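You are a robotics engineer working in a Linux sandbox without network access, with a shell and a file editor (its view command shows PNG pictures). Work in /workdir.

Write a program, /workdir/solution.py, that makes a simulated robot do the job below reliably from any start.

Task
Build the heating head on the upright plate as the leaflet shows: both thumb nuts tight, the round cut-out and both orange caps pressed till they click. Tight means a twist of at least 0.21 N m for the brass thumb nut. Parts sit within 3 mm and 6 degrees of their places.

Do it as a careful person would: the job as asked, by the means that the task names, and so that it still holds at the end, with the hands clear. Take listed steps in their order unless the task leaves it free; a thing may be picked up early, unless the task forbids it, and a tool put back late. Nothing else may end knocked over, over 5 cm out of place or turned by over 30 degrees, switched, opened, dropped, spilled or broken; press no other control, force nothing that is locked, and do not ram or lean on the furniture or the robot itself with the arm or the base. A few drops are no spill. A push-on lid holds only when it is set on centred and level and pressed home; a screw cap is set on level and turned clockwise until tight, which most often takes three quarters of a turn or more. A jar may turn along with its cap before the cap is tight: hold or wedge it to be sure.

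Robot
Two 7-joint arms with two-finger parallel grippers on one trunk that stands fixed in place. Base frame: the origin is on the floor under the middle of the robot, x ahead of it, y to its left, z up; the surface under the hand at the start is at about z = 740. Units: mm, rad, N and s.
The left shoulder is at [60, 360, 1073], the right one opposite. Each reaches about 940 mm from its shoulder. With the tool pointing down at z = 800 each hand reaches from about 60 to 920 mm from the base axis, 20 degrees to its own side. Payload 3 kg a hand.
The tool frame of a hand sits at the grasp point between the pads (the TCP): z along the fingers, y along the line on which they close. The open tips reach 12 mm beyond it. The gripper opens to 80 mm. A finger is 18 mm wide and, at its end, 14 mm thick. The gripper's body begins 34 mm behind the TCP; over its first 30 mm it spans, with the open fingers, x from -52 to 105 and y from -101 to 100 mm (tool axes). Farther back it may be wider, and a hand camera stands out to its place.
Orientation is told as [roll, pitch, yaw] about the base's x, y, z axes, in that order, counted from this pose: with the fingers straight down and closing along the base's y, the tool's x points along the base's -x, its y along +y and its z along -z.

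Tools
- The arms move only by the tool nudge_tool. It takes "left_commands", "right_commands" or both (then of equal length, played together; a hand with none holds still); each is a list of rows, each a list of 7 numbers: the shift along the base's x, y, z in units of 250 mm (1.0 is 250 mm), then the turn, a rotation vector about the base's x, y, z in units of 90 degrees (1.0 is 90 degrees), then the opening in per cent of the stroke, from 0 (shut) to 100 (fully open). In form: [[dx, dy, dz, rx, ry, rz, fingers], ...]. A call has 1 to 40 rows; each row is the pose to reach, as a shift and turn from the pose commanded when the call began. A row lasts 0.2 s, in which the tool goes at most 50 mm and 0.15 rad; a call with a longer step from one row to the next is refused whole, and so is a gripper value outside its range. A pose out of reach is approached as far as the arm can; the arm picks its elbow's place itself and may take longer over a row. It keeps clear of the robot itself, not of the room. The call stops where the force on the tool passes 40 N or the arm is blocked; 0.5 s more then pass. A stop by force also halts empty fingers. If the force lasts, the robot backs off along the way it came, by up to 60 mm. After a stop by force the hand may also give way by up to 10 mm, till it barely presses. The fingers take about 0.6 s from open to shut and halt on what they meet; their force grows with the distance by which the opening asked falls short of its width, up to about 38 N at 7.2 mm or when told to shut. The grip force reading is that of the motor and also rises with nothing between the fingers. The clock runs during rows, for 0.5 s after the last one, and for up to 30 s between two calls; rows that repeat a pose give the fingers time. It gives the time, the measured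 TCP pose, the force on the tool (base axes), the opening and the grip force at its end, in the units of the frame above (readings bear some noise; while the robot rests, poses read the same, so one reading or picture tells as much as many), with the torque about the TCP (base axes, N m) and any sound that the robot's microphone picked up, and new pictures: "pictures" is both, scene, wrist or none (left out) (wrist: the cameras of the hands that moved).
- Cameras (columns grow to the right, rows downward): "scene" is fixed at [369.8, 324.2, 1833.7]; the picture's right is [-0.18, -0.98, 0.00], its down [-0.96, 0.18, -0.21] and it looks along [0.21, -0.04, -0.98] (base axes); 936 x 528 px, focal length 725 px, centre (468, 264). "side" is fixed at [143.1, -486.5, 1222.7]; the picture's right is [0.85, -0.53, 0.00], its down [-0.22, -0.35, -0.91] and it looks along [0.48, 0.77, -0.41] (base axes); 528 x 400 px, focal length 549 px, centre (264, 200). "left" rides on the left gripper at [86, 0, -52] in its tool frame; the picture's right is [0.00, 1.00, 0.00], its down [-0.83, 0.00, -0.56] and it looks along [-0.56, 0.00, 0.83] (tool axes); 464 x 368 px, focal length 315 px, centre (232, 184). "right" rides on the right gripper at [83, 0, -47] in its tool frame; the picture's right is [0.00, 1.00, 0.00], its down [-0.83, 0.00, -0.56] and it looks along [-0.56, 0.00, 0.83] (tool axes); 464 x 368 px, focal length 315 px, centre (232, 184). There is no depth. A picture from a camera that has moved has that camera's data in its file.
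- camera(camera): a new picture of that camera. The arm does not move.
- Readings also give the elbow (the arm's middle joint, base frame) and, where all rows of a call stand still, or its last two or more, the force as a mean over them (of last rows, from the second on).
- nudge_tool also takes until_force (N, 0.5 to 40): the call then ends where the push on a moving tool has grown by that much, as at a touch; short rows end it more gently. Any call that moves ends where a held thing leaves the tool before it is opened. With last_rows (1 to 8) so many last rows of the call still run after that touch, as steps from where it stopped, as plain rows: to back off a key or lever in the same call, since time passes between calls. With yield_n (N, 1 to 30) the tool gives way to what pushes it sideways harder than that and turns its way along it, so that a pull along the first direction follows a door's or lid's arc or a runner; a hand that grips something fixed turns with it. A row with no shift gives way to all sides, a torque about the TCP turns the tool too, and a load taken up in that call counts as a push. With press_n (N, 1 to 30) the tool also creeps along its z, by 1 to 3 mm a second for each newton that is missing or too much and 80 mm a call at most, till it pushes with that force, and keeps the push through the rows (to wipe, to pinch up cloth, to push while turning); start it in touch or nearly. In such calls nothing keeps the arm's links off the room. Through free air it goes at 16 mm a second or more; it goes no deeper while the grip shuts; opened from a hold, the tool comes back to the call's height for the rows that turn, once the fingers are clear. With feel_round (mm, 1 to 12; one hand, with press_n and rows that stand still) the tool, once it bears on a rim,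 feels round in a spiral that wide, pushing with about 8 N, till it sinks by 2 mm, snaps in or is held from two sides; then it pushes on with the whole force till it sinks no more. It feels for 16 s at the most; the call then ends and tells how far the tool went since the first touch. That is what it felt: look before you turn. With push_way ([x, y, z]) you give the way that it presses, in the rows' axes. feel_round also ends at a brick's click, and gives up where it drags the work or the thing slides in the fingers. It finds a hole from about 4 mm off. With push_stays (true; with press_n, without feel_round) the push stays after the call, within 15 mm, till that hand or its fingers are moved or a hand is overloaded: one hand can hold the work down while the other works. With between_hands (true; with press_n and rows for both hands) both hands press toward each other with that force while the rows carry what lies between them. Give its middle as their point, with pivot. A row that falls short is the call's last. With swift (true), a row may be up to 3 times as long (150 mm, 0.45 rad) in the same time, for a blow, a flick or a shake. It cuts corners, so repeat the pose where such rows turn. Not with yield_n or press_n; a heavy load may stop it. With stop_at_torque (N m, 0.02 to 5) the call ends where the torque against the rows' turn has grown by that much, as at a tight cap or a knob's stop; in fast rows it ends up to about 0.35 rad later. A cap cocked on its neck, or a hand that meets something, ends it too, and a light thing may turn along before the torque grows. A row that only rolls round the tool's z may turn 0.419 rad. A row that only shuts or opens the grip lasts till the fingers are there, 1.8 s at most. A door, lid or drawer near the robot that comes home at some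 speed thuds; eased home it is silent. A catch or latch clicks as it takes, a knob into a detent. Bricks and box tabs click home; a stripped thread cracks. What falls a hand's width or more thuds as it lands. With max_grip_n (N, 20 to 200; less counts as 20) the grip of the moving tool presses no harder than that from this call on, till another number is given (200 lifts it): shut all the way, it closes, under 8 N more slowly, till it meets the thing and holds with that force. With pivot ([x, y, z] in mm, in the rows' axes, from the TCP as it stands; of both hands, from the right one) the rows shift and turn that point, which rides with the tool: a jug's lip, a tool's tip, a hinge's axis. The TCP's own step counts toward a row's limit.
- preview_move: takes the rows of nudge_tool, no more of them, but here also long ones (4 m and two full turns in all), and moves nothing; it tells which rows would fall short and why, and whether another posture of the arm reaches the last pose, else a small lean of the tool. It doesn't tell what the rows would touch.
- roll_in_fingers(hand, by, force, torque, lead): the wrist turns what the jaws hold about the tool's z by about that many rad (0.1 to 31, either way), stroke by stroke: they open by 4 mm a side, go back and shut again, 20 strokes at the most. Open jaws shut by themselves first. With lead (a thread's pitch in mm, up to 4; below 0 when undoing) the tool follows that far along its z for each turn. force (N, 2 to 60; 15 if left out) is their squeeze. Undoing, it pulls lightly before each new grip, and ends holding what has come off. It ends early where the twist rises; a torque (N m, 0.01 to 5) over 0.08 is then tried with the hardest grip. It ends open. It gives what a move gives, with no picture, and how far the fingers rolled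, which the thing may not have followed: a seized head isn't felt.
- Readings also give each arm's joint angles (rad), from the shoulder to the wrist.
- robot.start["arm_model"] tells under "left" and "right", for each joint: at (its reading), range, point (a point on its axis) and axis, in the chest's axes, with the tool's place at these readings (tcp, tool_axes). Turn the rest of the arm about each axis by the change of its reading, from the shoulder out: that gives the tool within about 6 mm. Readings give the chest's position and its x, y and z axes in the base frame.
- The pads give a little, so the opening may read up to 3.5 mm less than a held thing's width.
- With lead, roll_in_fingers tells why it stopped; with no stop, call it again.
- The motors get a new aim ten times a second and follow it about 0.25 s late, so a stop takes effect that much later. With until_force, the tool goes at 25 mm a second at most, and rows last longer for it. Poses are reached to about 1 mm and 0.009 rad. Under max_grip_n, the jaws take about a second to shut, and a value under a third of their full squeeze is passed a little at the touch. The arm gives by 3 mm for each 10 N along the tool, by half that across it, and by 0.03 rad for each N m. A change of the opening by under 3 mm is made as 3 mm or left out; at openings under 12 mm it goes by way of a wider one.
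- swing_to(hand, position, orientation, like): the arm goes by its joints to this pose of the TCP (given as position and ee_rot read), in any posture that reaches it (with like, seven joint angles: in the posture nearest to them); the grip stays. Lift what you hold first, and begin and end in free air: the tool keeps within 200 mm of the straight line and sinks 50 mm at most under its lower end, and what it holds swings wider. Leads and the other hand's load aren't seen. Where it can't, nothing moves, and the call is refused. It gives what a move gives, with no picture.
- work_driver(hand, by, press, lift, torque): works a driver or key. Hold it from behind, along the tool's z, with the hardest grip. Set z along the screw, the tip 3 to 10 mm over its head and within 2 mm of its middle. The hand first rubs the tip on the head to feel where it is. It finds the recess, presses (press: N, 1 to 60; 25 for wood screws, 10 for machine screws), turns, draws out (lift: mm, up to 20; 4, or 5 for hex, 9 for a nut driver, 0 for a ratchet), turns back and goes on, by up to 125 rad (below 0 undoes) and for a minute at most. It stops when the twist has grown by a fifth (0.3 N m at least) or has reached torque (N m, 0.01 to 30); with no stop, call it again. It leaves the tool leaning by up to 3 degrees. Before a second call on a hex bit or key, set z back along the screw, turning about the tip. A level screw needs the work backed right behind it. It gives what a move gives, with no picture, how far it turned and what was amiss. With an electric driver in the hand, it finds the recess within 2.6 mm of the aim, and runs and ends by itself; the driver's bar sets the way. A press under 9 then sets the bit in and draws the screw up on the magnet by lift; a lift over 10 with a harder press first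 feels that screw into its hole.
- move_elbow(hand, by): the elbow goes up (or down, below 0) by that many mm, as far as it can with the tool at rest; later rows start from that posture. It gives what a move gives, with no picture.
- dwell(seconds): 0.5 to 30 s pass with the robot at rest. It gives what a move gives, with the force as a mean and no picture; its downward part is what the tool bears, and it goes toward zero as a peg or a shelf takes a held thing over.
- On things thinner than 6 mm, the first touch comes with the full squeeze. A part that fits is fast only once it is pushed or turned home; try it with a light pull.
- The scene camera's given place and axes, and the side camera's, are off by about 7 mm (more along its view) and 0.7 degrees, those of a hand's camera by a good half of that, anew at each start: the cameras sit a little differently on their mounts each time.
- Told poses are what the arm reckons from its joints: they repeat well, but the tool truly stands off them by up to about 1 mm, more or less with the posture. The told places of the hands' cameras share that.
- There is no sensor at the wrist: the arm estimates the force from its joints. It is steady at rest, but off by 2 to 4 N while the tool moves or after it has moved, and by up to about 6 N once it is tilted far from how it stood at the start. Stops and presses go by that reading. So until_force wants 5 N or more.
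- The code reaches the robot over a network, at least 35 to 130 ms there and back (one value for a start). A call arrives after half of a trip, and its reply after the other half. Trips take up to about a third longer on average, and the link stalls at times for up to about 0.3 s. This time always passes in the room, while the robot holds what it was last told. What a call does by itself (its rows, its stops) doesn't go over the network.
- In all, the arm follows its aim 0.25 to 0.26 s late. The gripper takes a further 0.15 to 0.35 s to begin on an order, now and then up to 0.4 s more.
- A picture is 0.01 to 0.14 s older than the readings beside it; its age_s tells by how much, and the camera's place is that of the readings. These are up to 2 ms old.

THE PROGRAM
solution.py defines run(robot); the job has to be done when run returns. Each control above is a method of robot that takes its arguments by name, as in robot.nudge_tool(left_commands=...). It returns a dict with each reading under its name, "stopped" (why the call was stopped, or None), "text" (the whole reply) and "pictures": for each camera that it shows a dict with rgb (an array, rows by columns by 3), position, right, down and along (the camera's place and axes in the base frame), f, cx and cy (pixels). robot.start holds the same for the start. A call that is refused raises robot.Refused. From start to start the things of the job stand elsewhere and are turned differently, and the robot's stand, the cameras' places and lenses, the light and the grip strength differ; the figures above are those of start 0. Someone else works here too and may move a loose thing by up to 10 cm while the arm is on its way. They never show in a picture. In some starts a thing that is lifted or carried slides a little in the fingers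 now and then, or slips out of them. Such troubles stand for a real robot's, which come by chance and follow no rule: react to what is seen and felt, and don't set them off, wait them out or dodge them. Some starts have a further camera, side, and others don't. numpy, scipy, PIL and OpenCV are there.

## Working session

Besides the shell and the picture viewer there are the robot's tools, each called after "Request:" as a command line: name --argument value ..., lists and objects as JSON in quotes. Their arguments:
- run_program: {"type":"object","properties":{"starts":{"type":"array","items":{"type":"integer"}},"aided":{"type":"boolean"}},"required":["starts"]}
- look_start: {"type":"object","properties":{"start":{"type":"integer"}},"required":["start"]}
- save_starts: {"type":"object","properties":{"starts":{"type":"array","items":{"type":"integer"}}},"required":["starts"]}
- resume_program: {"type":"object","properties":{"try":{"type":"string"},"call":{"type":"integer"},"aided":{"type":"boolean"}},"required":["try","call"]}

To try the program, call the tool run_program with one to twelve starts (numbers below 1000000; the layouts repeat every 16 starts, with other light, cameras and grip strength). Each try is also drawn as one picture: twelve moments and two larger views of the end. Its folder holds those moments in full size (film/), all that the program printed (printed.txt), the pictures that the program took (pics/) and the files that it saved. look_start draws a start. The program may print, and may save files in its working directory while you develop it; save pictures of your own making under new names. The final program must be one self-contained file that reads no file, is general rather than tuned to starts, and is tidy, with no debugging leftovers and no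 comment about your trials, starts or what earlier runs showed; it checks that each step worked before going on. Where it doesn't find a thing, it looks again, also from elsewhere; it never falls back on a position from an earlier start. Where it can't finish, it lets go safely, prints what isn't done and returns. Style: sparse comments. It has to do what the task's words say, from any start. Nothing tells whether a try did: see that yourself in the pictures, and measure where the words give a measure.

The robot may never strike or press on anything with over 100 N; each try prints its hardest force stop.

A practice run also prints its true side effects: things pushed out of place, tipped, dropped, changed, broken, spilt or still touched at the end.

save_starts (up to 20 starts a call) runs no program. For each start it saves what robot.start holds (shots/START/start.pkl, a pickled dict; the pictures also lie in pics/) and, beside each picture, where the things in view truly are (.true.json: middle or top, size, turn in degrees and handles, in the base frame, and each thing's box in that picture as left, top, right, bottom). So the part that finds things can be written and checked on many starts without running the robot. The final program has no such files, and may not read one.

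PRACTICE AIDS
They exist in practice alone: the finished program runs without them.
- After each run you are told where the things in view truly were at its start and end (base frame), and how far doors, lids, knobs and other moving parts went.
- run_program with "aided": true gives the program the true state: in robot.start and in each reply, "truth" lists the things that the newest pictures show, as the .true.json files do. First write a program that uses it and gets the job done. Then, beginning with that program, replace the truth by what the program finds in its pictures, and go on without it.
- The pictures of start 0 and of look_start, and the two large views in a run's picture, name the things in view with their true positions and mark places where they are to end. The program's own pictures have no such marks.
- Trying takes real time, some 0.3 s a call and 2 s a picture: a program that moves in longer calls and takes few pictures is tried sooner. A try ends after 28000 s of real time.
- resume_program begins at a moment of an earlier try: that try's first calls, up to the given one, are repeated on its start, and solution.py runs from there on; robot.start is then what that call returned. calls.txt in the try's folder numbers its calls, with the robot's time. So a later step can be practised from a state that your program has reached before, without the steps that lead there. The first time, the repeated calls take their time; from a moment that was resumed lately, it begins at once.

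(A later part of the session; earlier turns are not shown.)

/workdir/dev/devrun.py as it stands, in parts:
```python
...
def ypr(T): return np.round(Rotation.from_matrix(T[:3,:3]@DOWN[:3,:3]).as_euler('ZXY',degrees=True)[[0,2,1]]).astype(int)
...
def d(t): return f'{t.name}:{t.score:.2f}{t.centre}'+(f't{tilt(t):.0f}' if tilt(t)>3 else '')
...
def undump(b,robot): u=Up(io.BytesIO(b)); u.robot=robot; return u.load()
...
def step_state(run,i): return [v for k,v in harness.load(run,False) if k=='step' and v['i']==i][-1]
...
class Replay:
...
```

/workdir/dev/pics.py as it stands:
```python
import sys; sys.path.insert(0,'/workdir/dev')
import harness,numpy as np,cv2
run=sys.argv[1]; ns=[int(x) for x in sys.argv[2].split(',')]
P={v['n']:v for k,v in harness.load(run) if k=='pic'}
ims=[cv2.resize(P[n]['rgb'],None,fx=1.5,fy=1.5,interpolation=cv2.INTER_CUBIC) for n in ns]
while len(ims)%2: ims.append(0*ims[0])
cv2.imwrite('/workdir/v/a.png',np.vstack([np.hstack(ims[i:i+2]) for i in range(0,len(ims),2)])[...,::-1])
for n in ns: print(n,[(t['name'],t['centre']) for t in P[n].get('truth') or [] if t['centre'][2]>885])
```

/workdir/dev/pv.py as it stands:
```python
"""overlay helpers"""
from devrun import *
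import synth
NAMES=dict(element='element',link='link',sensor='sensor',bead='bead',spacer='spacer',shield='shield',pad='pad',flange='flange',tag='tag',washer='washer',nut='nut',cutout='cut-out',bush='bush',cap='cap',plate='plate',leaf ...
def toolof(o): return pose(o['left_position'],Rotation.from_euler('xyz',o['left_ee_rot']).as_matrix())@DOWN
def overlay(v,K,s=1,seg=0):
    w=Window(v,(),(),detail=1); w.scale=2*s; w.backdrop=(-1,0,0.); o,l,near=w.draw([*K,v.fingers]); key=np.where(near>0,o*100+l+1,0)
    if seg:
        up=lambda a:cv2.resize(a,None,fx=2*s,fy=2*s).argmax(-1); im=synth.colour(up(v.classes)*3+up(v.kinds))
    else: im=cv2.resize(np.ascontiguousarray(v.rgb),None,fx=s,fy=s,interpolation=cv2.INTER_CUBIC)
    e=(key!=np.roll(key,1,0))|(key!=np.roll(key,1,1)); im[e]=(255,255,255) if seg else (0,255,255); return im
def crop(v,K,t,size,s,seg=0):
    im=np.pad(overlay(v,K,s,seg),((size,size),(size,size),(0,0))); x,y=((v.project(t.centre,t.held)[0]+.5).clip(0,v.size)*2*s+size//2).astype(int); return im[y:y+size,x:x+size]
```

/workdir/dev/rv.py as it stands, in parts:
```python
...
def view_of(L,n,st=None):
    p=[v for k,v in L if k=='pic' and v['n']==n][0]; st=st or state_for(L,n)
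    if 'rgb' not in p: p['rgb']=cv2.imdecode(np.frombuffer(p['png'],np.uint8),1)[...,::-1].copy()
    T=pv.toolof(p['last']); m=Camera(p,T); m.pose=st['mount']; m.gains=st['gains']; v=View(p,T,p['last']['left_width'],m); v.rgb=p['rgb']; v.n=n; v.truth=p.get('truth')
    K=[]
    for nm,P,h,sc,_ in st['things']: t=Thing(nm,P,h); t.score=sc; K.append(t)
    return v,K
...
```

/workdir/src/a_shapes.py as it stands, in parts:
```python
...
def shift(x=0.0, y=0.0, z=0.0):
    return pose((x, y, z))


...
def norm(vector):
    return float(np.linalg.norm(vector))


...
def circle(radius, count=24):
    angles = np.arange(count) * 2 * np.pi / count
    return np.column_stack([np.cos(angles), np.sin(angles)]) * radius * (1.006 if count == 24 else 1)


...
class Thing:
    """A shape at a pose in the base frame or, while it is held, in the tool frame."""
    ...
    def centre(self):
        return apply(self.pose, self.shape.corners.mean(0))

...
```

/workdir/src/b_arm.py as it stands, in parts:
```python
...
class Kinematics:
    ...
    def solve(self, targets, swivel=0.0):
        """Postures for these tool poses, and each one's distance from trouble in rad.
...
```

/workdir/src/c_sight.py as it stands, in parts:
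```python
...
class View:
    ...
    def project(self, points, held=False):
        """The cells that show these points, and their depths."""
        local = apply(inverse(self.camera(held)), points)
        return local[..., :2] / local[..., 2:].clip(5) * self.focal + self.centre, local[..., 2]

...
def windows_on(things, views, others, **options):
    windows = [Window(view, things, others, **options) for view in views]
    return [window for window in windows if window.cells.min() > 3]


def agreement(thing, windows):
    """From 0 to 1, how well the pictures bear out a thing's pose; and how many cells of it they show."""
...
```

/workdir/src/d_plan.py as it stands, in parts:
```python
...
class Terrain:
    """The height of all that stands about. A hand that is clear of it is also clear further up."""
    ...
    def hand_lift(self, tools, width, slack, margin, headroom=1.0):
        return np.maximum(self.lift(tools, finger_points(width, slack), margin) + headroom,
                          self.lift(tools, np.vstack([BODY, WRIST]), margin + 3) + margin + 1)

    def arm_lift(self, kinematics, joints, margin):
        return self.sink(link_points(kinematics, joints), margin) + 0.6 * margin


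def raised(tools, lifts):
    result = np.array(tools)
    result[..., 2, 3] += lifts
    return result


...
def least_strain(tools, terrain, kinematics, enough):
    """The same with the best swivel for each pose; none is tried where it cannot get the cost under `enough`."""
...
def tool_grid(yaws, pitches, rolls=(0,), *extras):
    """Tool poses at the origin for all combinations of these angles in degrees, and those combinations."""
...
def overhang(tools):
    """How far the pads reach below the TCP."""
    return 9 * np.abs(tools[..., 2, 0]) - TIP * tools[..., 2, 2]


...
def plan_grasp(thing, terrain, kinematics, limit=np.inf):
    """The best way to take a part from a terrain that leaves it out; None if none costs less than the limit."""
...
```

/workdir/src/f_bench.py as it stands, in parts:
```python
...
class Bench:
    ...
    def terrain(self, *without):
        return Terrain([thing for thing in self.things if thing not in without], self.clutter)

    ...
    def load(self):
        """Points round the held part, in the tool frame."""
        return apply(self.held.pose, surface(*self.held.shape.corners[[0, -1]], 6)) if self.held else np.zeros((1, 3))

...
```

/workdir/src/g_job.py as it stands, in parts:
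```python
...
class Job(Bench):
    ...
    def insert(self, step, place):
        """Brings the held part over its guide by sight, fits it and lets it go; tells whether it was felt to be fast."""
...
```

View /workdir/v/a.png

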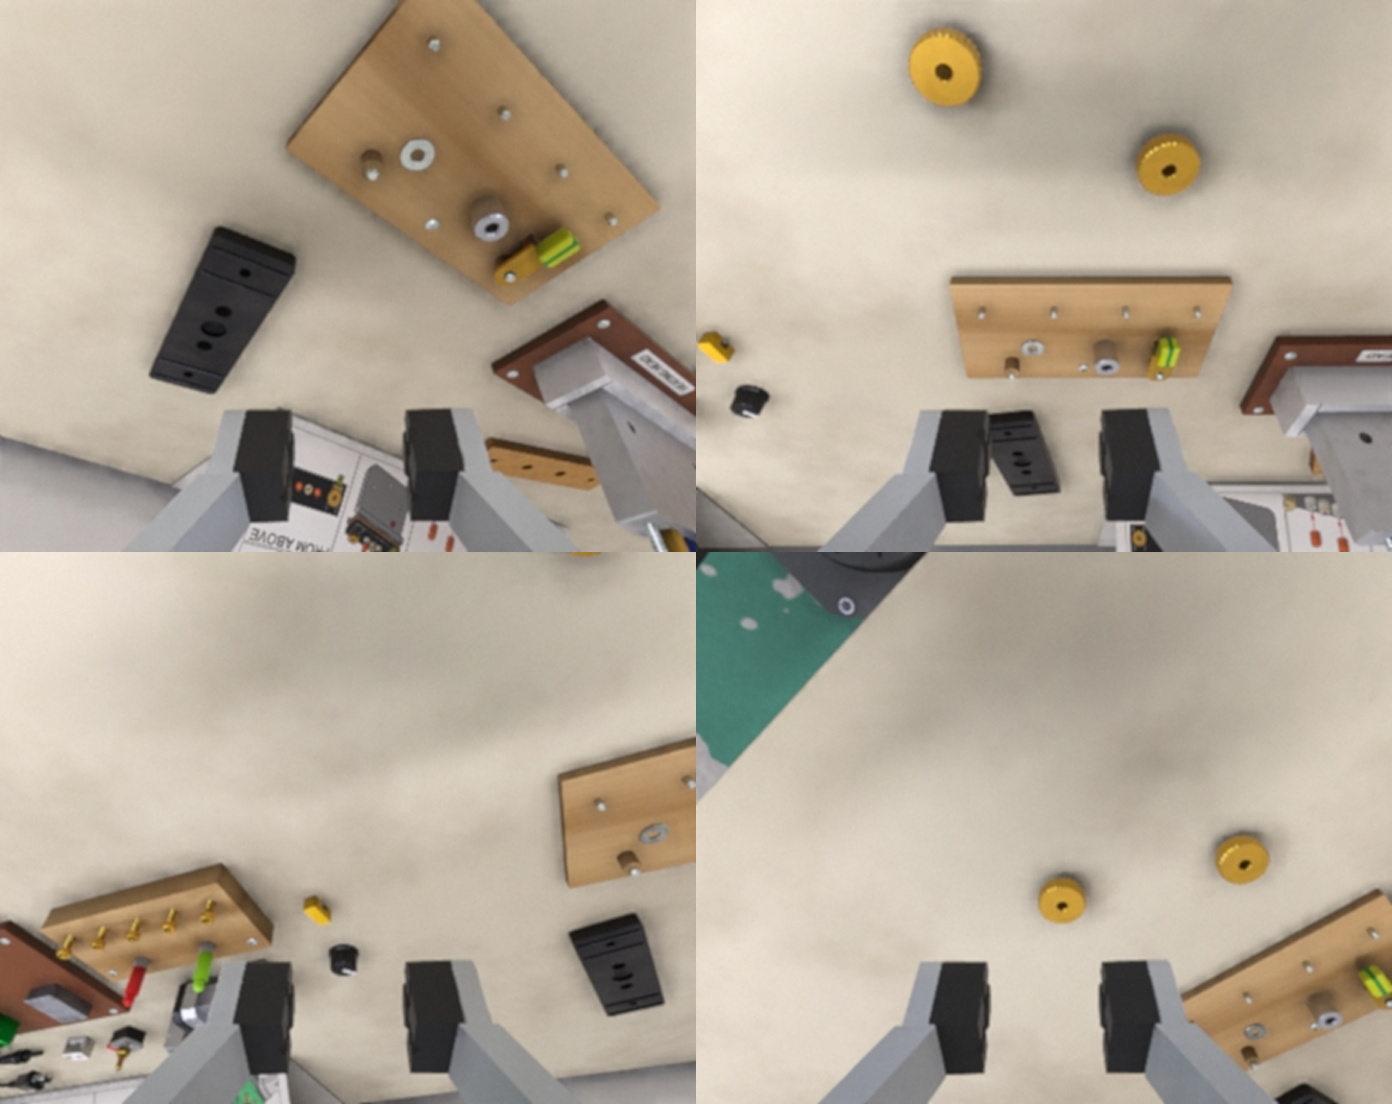

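```bash
cd /workdir/dev; cat > /tmp/a.py <<'E'
import sys; sys.path.insert(0,'/workdir/dev')
from devrun import *
import rv,pv
np.set_printoptions(precision=2)
L=harness.load('034_start140',False); t=Thing('spacer',shift(612,88,748)); cols=[]
for n in (280,283,286,325):
    v,K=rv.view_of(L,n); K=[k for k in K if norm(k.centre-t.centre)>9]+[t]
    c=v.project(t.centre)[0].round().astype(int); p=v.classes[c[1]-2:c[1]+3,c[0]-2:c[0]+3].mean((0,1))/255
    print(n,np.round(agreement(t,windows_on([t],[v],K)),2).tolist(),{CLASSES[i]:round(p[i],2) for i in np.argsort(-p)[:4]})
    cols.append(np.vstack([pv.crop(v,K,t,240,3,g) for g in(0,1)]))
cv2.imwrite('/workdir/v/a.png',np.hstack(cols)[...,::-1])
E
python3 /tmp/a.py 2>&1 | sed 's/np.float64//g'; cat /tmp/gen.log
```

```text
/tmp/a.py:8: RuntimeWarning: Mean of empty slice.
  c=v.project(t.centre)[0].round().astype(int); p=v.classes[c[1]-2:c[1]+3,c[0]-2:c[0]+3].mean((0,1))/255
numpy/_core/_methods.py:136: RuntimeWarning: invalid value encountered in divide
  ret = um.true_divide(
280 [0.0, 0.0] {'shield': (nan), 'clutter': (nan), 'leaflet': (nan), 'cap': (nan)}
283 [0.23, 154.78] {'bush': (0.91), 'wood': (0.05), 'spacer': (0.03), 'washer': (0.01)}
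286 [0.45, 87.89] {'spacer': (0.71), 'bush': (0.18), 'wood': (0.1), 'washer': (0.01)}
325 [0.32, 99.0] {'spacer': (0.43), 'wood': (0.43), 'bush': (0.07), 'washer': (0.05)}
031_start112 1942 39s
```

View /workdir/v/a.png

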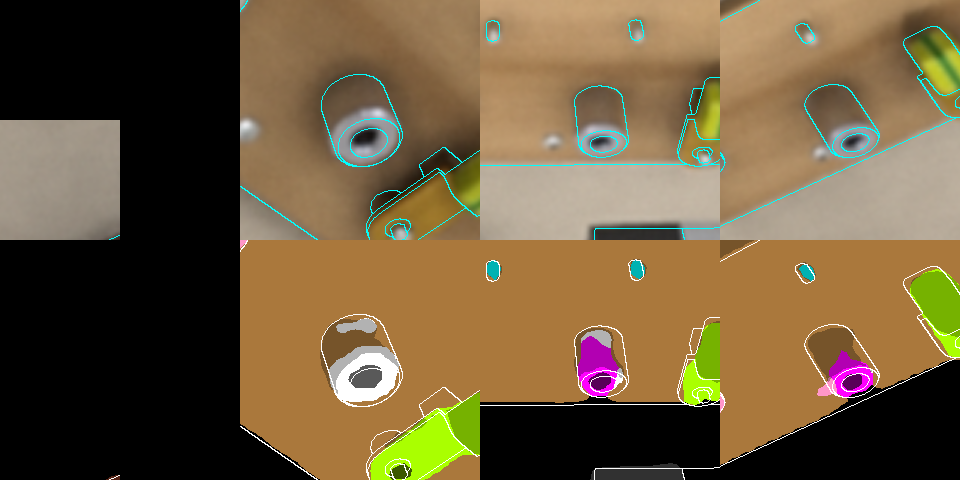

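```bash
cd /workdir/dev; W=170 ./lg 034_start128 226 274 | grep -v swing_to | cut -c1-170; grep "^# survey" ../runs/034_start128/calls.log | cut -c1-400; grep " camera" ../runs/034_start128/calls.log | awk '$1>226 && $1<275{printf $1" "}'
```

```text
226 17r d=(127.9 -95.4 -100.4) g=24.8  -> (782.4 260.4 820.7) F(2.4 0.5 0.7) w=24.8 tz=-0.03 
227 2r d=(0.1 -0.0 0.0) g=24.8  -> (782.6 260.4 820.7) F(2.7 -0.3 0.7) w=24.8 tz=-0.02 
229 26r d=(-34.7 -1.0 31.8) g=24.8  -> (747.9 258.7 852.6) F(1.3 0.6 0.7) w=24.8 tz=-0.01 
233 2r d=(-0.1 0.1 0.4) g=24.8  -> (748.1 259.1 853.3) F(0.8 0.2 -1.9) w=24.8 tz=0.05 
# review [228, 234] - spacer:0.77[758.3 261.5 748.9] + spacer:0.87[758.  261.5 748.9] err[-0.   0.5 -0.1] cap:0.36[833.6 346.  796.5]t90
235 22r d=(8.0 3.2 3.3) g=28.1  -> (756.3 262.1 856.6) F(-0.3 -0.1 -1.2) w=27.8 tz=-0.14 
236 4r d=(-0.1 0.1 -56.5) g=28.1  -> (755.8 262.5 799.4) F(0.7 0.6 -0.9) w=27.8 tz=-0.02 
# seize spacer:0.87[758.1 261.5 748.5] [-53, 20, 22] open 28 cost 22.1 firm False corr [0.1, 0.02, -0.43]
238 1r d=(0.1 0.0 -8.4) g=28.1  -> (756.0 262.3 791.5) F(0.1 0.3 -1.9) w=27.8 tz=-0.03 
239 9r d=(0.0 0.0 -22.1) g=28.1 uf=6 -> (756.2 262.5 769.3) F(-0.3 -0.4 -0.7) w=27.8 tz=-0.08 
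240 2r d=(0.0 0.0 0.0) g=0.0  -> (756.4 261.3 771.4) F(-1.3 -1.4 4.4) w=0.0 tz=-0.10 
241 2r d=(0.0 0.0 0.0) g=28.1  -> (756.4 261.1 771.5) F(-0.2 -0.9 -1.4) w=28.0 tz=-0.05 
# SETBACK seize the fingers missed the spacer
242 5r d=(0.0 0.0 45.0) g=28.1  -> (755.6 262.5 814.5) F(-0.6 -0.8 -1.3) w=28.0 tz=-0.20 
243 7r d=(25.0 -10.6 5.8) g=28.1  -> (780.9 251.8 820.5) F(0.2 0.2 0.2) w=28.0 tz=0.06 
244 2r d=(-0.1 0.0 -0.0) g=28.1  -> (781.0 252.3 820.6) F(0.6 0.7 0.3) w=28.0 tz=0.06 
246 31r d=(-32.9 7.2 31.7) g=28.1  -> (747.8 258.8 851.6) F(1.7 0.1 -1.2) w=28.0 tz=0.00 
247 2r d=(-0.0 0.1 0.1) g=28.1  -> (747.5 258.8 851.6) F(1.7 0.0 -1.2) w=28.0 tz=-0.06 
# review [245, 248] - spacer:0.87[758.1 261.5 748.5] + spacer:0.86[766.7 266.9 748.9] err[-0.3 -0.1 -0.1]
# DRAG spacer:0.86[766.7 266.9 748.9]
# SETBACK drag there is no room to take the spacer
249 5r d=(0.0 0.0 45.0) g=28.1  -> (747.5 259.7 896.7) F(2.0 1.0 -0.1) w=28.0 tz=-0.02 
250 5r d=(-4.3 0.5 -76.2) g=28.1  -> (743.1 259.7 820.5) F(0.1 -0.9 -0.5) w=28.0 tz=-0.02 
251 2r d=(0.1 0.0 0.1) g=28.1  -> (743.2 259.6 820.6) F(0.1 -0.8 -0.2) w=28.0 tz=-0.01 
253 31r d=(32.8 2.2 31.8) g=28.1  -> (776.3 261.9 852.6) F(1.6 -0.2 -0.8) w=28.0 tz=-0.03 
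254 2r d=(-0.0 0.0 -0.0) g=28.1  -> (776.1 261.9 852.4) F(1.3 -0.4 -1.0) w=28.0 tz=0.00 
# review [252, 255] - cap:0.36[833.6 346.  796.5]t90 spacer:0.86[766.7 266.9 748.9] + spacer:0.85[766.8 267.  748.8] err[-0.2 -0.  -0.2]
256 27r d=(-16.4 2.3 -21.1) g=31.1  -> (760.6 264.0 830.9) F(0.2 1.5 -3.1) w=31.0 tz=-0.18 
259 2r d=(-0.8 -0.0 -15.8) g=31.1  -> (758.7 264.5 815.5) F(0.2 1.7 -1.6) w=31.0 tz=-0.09 
# seize spacer:0.85[766.9 266.9 748.2] [-167, 30, -22] open 31 cost 26.7 firm False corr [0.1, -0.07, -0.62]
261 1r d=(0.3 -0.1 -28.3) g=31.1  -> (759.4 263.8 787.8) F(-1.7 1.7 -1.3) w=31.0 tz=-0.20 
262 9r d=(0.1 0.1 -22.1) g=31.1 uf=6 -> (759.4 264.1 765.3) F(-0.6 0.8 -1.8) w=31.0 tz=-0.07 
263 2r d=(0.0 0.0 0.0) g=0.0  -> (759.5 264.1 765.2) F(-0.7 1.0 -2.5) w=0.0 tz=-0.10 
264 2r d=(0.0 0.0 0.0) g=31.1  -> (759.5 264.1 765.3) F(-0.7 1.1 -2.6) w=31.0 tz=-0.11 
# SETBACK seize the fingers missed the spacer
265 5r d=(0.0 0.0 45.0) g=31.1  -> (758.9 264.3 810.9) F(-0.3 0.8 -2.2) w=31.0 tz=-0.13 
266 10r d=(-17.0 4.0 24.7) g=31.1  -> (742.2 267.3 835.3) F(1.5 0.3 -0.7) w=31.0 tz=-0.02 
269 2r d=(-0.3 -0.2 -14.8) g=31.1  -> (742.3 267.5 820.4) F(0.4 -0.3 -0.6) w=31.0 tz=0.02 
271 31r d=(31.6 -9.0 42.7) g=31.1  -> (773.7 258.6 863.2) F(1.5 1.2 0.1) w=31.0 tz=0.02 
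272 2r d=(0.1 0.1 -11.1) g=31.1  -> (774.1 259.1 852.2) F(1.0 0.0 -1.1) w=31.0 tz=0.01 
# review [270, 273] - spacer:0.85[766.9 266.9 748.2] + spacer:0.82[782.8 279.7 748.8] err[-0.2  0.7 -0.2]
# DRAG spacer:0.82[782.8 279.7 748.8]
# SETBACK drag there is no room to take the spacer
274 5r d=(0.0 0.0 45.0) g=31.1  -> (773.7 259.1 896.9) F(-0.1 0.6 -0.1) w=31.0 tz=0.04 
# survey leaflet:0.71[875.4 333.6 872.7] rack:0.78[602.  525.2 757. ] board:0.77[602.3  74.7 750.6] holder:0.00[655.1 300.2 760. ] plate:0.00[654.9 300.2 840.4] pad:0.92[570.7 252.5 745.1] shield:0.91[721.9 548.1 745.9] flange:0.82[744.6  29.  746.5] element:0.41[632.1 526.  804.1] nut:0.83[507.2  -9.4 747.5] nut:0.83[433.9 221.3 747.4] bead:0.80[684.  157.9 746.5] spacer:0.78[641.4 156.7 757. ] s
228 234 237 245 248 252 255 260 270 273 
```

```bash
cd /workdir/dev; cat > /tmp/a.py <<'E'
import sys; sys.path.insert(0,'/workdir/dev')
from devrun import *
import harness
np.set_printoptions(precision=2)
st=step_state('034_start128',6); R=Replay('034_start128',st['n']); job=undump(st['job'],R)
p=[t for t in job.loose if t.name=='spacer'][0]; print([d(t) for t in job.loose if norm(t.centre-p.centre)<200])
for nm,te in (('with clutter',job.terrain(p)),('without',Terrain([t for t in job.things if t is not p]))):
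    g=plan_grasp(p,te,job.kinematics); print(nm,g and (ypr(g.tool),g.cost,g.firm,g.opening,g.tool[:3,3]))
te=job.terrain(p); H=te.maps[0][400:850,480:900]; C=np.float32(job.clutter).repeat(5,0).repeat(5,1)[400:850,480:900]
im=np.hstack([cv2.applyColorMap(((a-740)*1.3).clip(0,255).astype('u1'),cv2.COLORMAP_TURBO)[::-1,::-1] for a in (H,C)])
for o in (0,420): cv2.circle(im,(o+int(899-(p.centre[1]+400)),int(849-(p.centre[0]-150))),8,(255,255,255))
cv2.imwrite('/workdir/v/b.png',im)
E
python3 /tmp/a.py; python3 pics.py 034_start128 228,234,237,260; python3 -c "
import cv2,numpy as np
a=cv2.imread('/workdir/v/a.png'); b=cv2.imread('/workdir/v/b.png'); a=cv2.resize(a,(840,666)); cv2.imwrite('/workdir/v/a.png',np.vstack([a,b]))"
```

```text
['pad:0.92[570.74 252.53 745.09]', 'spacer:0.77[758.29 261.53 748.94]', 'cap:0.76[713.84 416.83 746.68]t91']
with clutter (array([-167,   20,  -14]), np.float64(15.951350823043867), True, 26.0, array([757.44, 260.65, 765.66]))
without (array([-167,   20,  -14]), np.float64(15.951350823043867), True, 26.0, array([757.44, 260.65, 765.66]))
228 []
234 []
237 []
260 []
```

View /workdir/v/a.png

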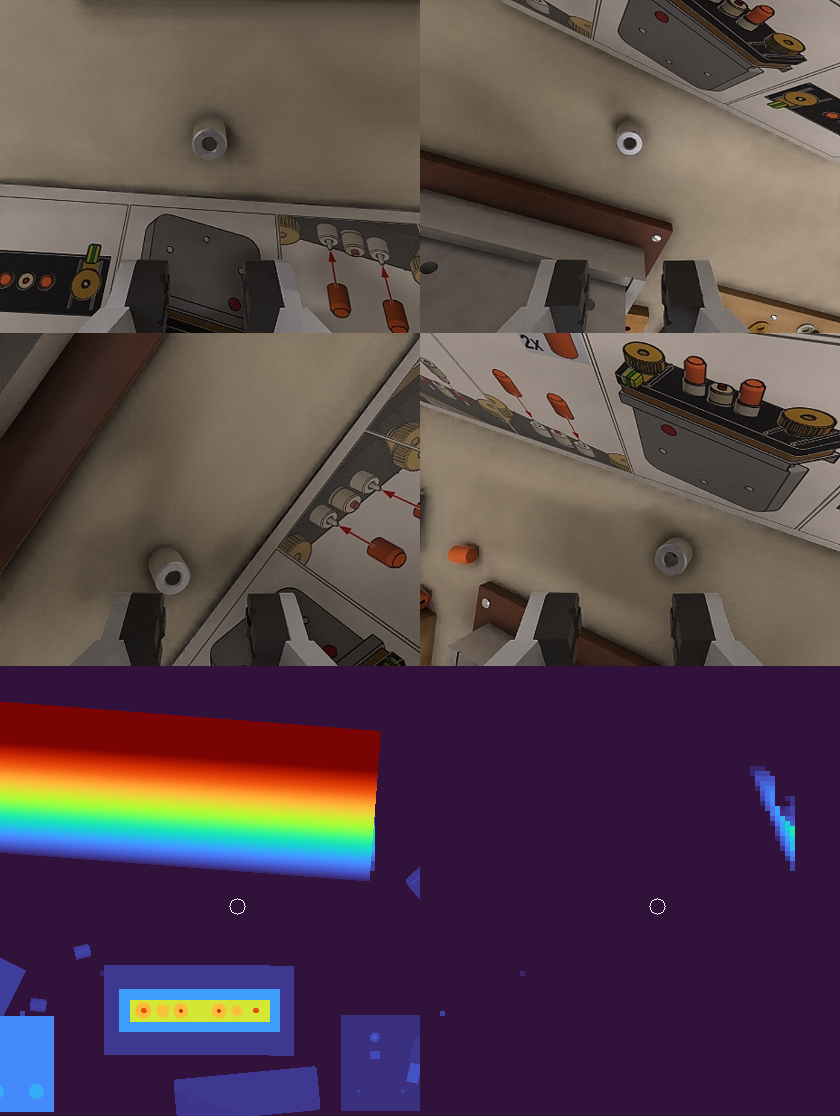

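```bash
cd /workdir/dev; cat > /tmp/a.py <<'E'
import sys; sys.path.insert(0,'/workdir/dev')
from devrun import *
import harness
np.set_printoptions(precision=2)
st=step_state('034_start128',6); R=Replay('034_start128',st['n']); job=undump(st['job'],R)
p=[t for t in job.loose if t.name=='spacer'][0]; te=job.terrain(p); KN=job.kinematics
tools,yaw,pitch,roll,sl=tool_grid(np.arange(0,360,5),np.arange(-30,50,4),(0,-4,4,-8,8),(0,-4,4))
tools[:,:3,3]=p.centre+np.column_stack([np.cos(yaw),np.sin(yaw),0*yaw])*sl[:,None]-3*tools[:,:3,2]; tools[:,2,3]=746+overhang(tools)
for slack,m in((3.5,2),(2,1)):
    l=te.hand_lift(tools,16,slack,m,1).clip(0); o=np.argsort(l+20*np.abs(roll)+2*np.abs(pitch))[:400]
    T=raised(tools[o],l[o]); s=least_strain(T,te,KN,np.full(len(o),9.))
    for i in list(range(3))+list(np.flatnonzero(np.isfinite(s))[:6]): print(m,ypr(T[i]),sl[o[i]],round(l[o[i]],1),round(s[i],1),[ (round(KN.solve(T[i],w)[1][0],2),int(te.arm_lift(KN,KN.solve(T[i],w)[0],14)[0])) for w in SWIVELS])
E
python3 /tmp/a.py | sed 's/np.float64//g'
```

```text
2 [150  14   0] 4 0.0 inf [((-1.0), 24), ((-1.0), 15), ((0.43), 28), ((-1.0), 9), ((0.53), 29)]
2 [145  14   0] 4 0.0 inf [((-1.0), 22), ((-1.0), 19), ((0.3), 30), ((-1.0), 7), ((0.53), 29)]
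2 [-165   18    0] 0 0.0 inf [((0.44), 26), ((0.47), 16), ((0.64), 23), ((0.29), 14), ((0.55), 29)]
2 [-160   14   -4] 4 3.8 5.8 [((0.62), 15), ((0.61), 7), ((0.79), 12), ((0.52), 0), ((0.57), 12)]
2 [-165   14   -4] 4 6.5 5.8 [((0.59), 8), ((0.59), 5), ((0.76), 11), ((0.4), -2), ((0.58), 12)]
2 [-155   14   -4] 0 7.8 5.8 [((0.66), 9), ((0.64), 5), ((0.8), 13), ((0.54), 0), ((0.57), 10)]
2 [-155   22   -8] 0 6.4 5.8 [((0.64), 11), ((0.52), 8), ((0.8), 14), ((0.51), -3), ((0.58), 12)]
2 [-150   10    0] 4 10.5 4.4 [((0.67), 6), ((0.7), -1), ((0.8), 7), ((0.56), -1), ((0.57), 3)]
2 [ 30 -10   0] -4 10.5 4.4 [((0.67), 6), ((0.7), -1), ((0.8), 7), ((0.56), -1), ((0.57), 3)]
1 [-160   14    0] 4 0.0 inf [((0.54), 19), ((0.57), 12), ((0.71), 20), ((0.43), 11), ((0.56), 21)]
1 [-155   14    0] 4 0.0 inf [((0.56), 17), ((0.58), 11), ((0.73), 19), ((0.53), 8), ((0.56), 20)]
1 [-155   14    0] 0 0.0 inf [((0.57), 17), ((0.59), 13), ((0.74), 19), ((0.52), 11), ((0.55), 20)]
1 [-155   22   -8] 0 5.4 5.8 [((0.64), 12), ((0.52), 9), ((0.8), 15), ((0.51), -2), ((0.58), 13)]
1 [-155   14   -8] 4 6.0 5.8 [((0.74), 6), ((0.69), 2), ((0.79), 1), ((0.53), 0), ((0.57), 8)]
1 [-30  14   4] -4 7.9 0.0 [((0.71), -46), ((0.66), -44), ((0.65), -34), ((0.46), -47), ((0.46), -39)]
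1 [30 -6  0] -4 9.9 3.3 [((0.75), 3), ((0.79), -1), ((0.79), 3), ((0.55), -5), ((0.56), 5)]
1 [-25  14   0] -4 10.1 0.0 [((0.67), -62), ((0.64), -74), ((0.64), -49), ((0.45), -63), ((0.45), -41)]
1 [-165   14   -8] 4 7.4 5.8 [((0.66), 8), ((0.63), 2), ((0.8), 7), ((0.49), -2), ((0.58), 10)]
```

```bash
cd /workdir; cat /tmp/gen.log | tail; ps aux | grep python | head; wc -l src/*; ls dev
```

```text
031_start112 1942 39s
031_start113 1764 75s
031_start115 2034 112s
031_start119 2123 146s
agent     9266  0.0  0.0   4320  2696 ?        S    03:43   0:00 grep python
  335 src/a_shapes.py
  148 src/b_arm.py
  269 src/c_sight.py
  391 src/d_plan.py
  182 src/e_scene.py
  268 src/f_bench.py
  296 src/g_job.py
 1889 total
S.py
__pycache__
ba.py
bk
build.py
devrun.py
dims.py
ed.py
fake.py
geo.py
harness.py
joblab.py
jt.py
lab_survey.py
leaflet.png
lg
lib.py
mech.py
mech2.py
mk
n1.pkl
n2.log
n2.pkl
n3.log
n3.pkl
n4.pkl
net.py
ovl.py
pics.py
pv.py
q.py
reallab.py
rv.py
seg.py
show.py
synth.py
t0.002.pkl
t0.003.pkl
t0.006.pkl
t0.008.pkl
t1.py
t10.py
t2.py
t3.py
t4.py
t5.py
t6.py
t7.py
t8.py
t9.py
tex.py
topmap.py
weights.txt
```

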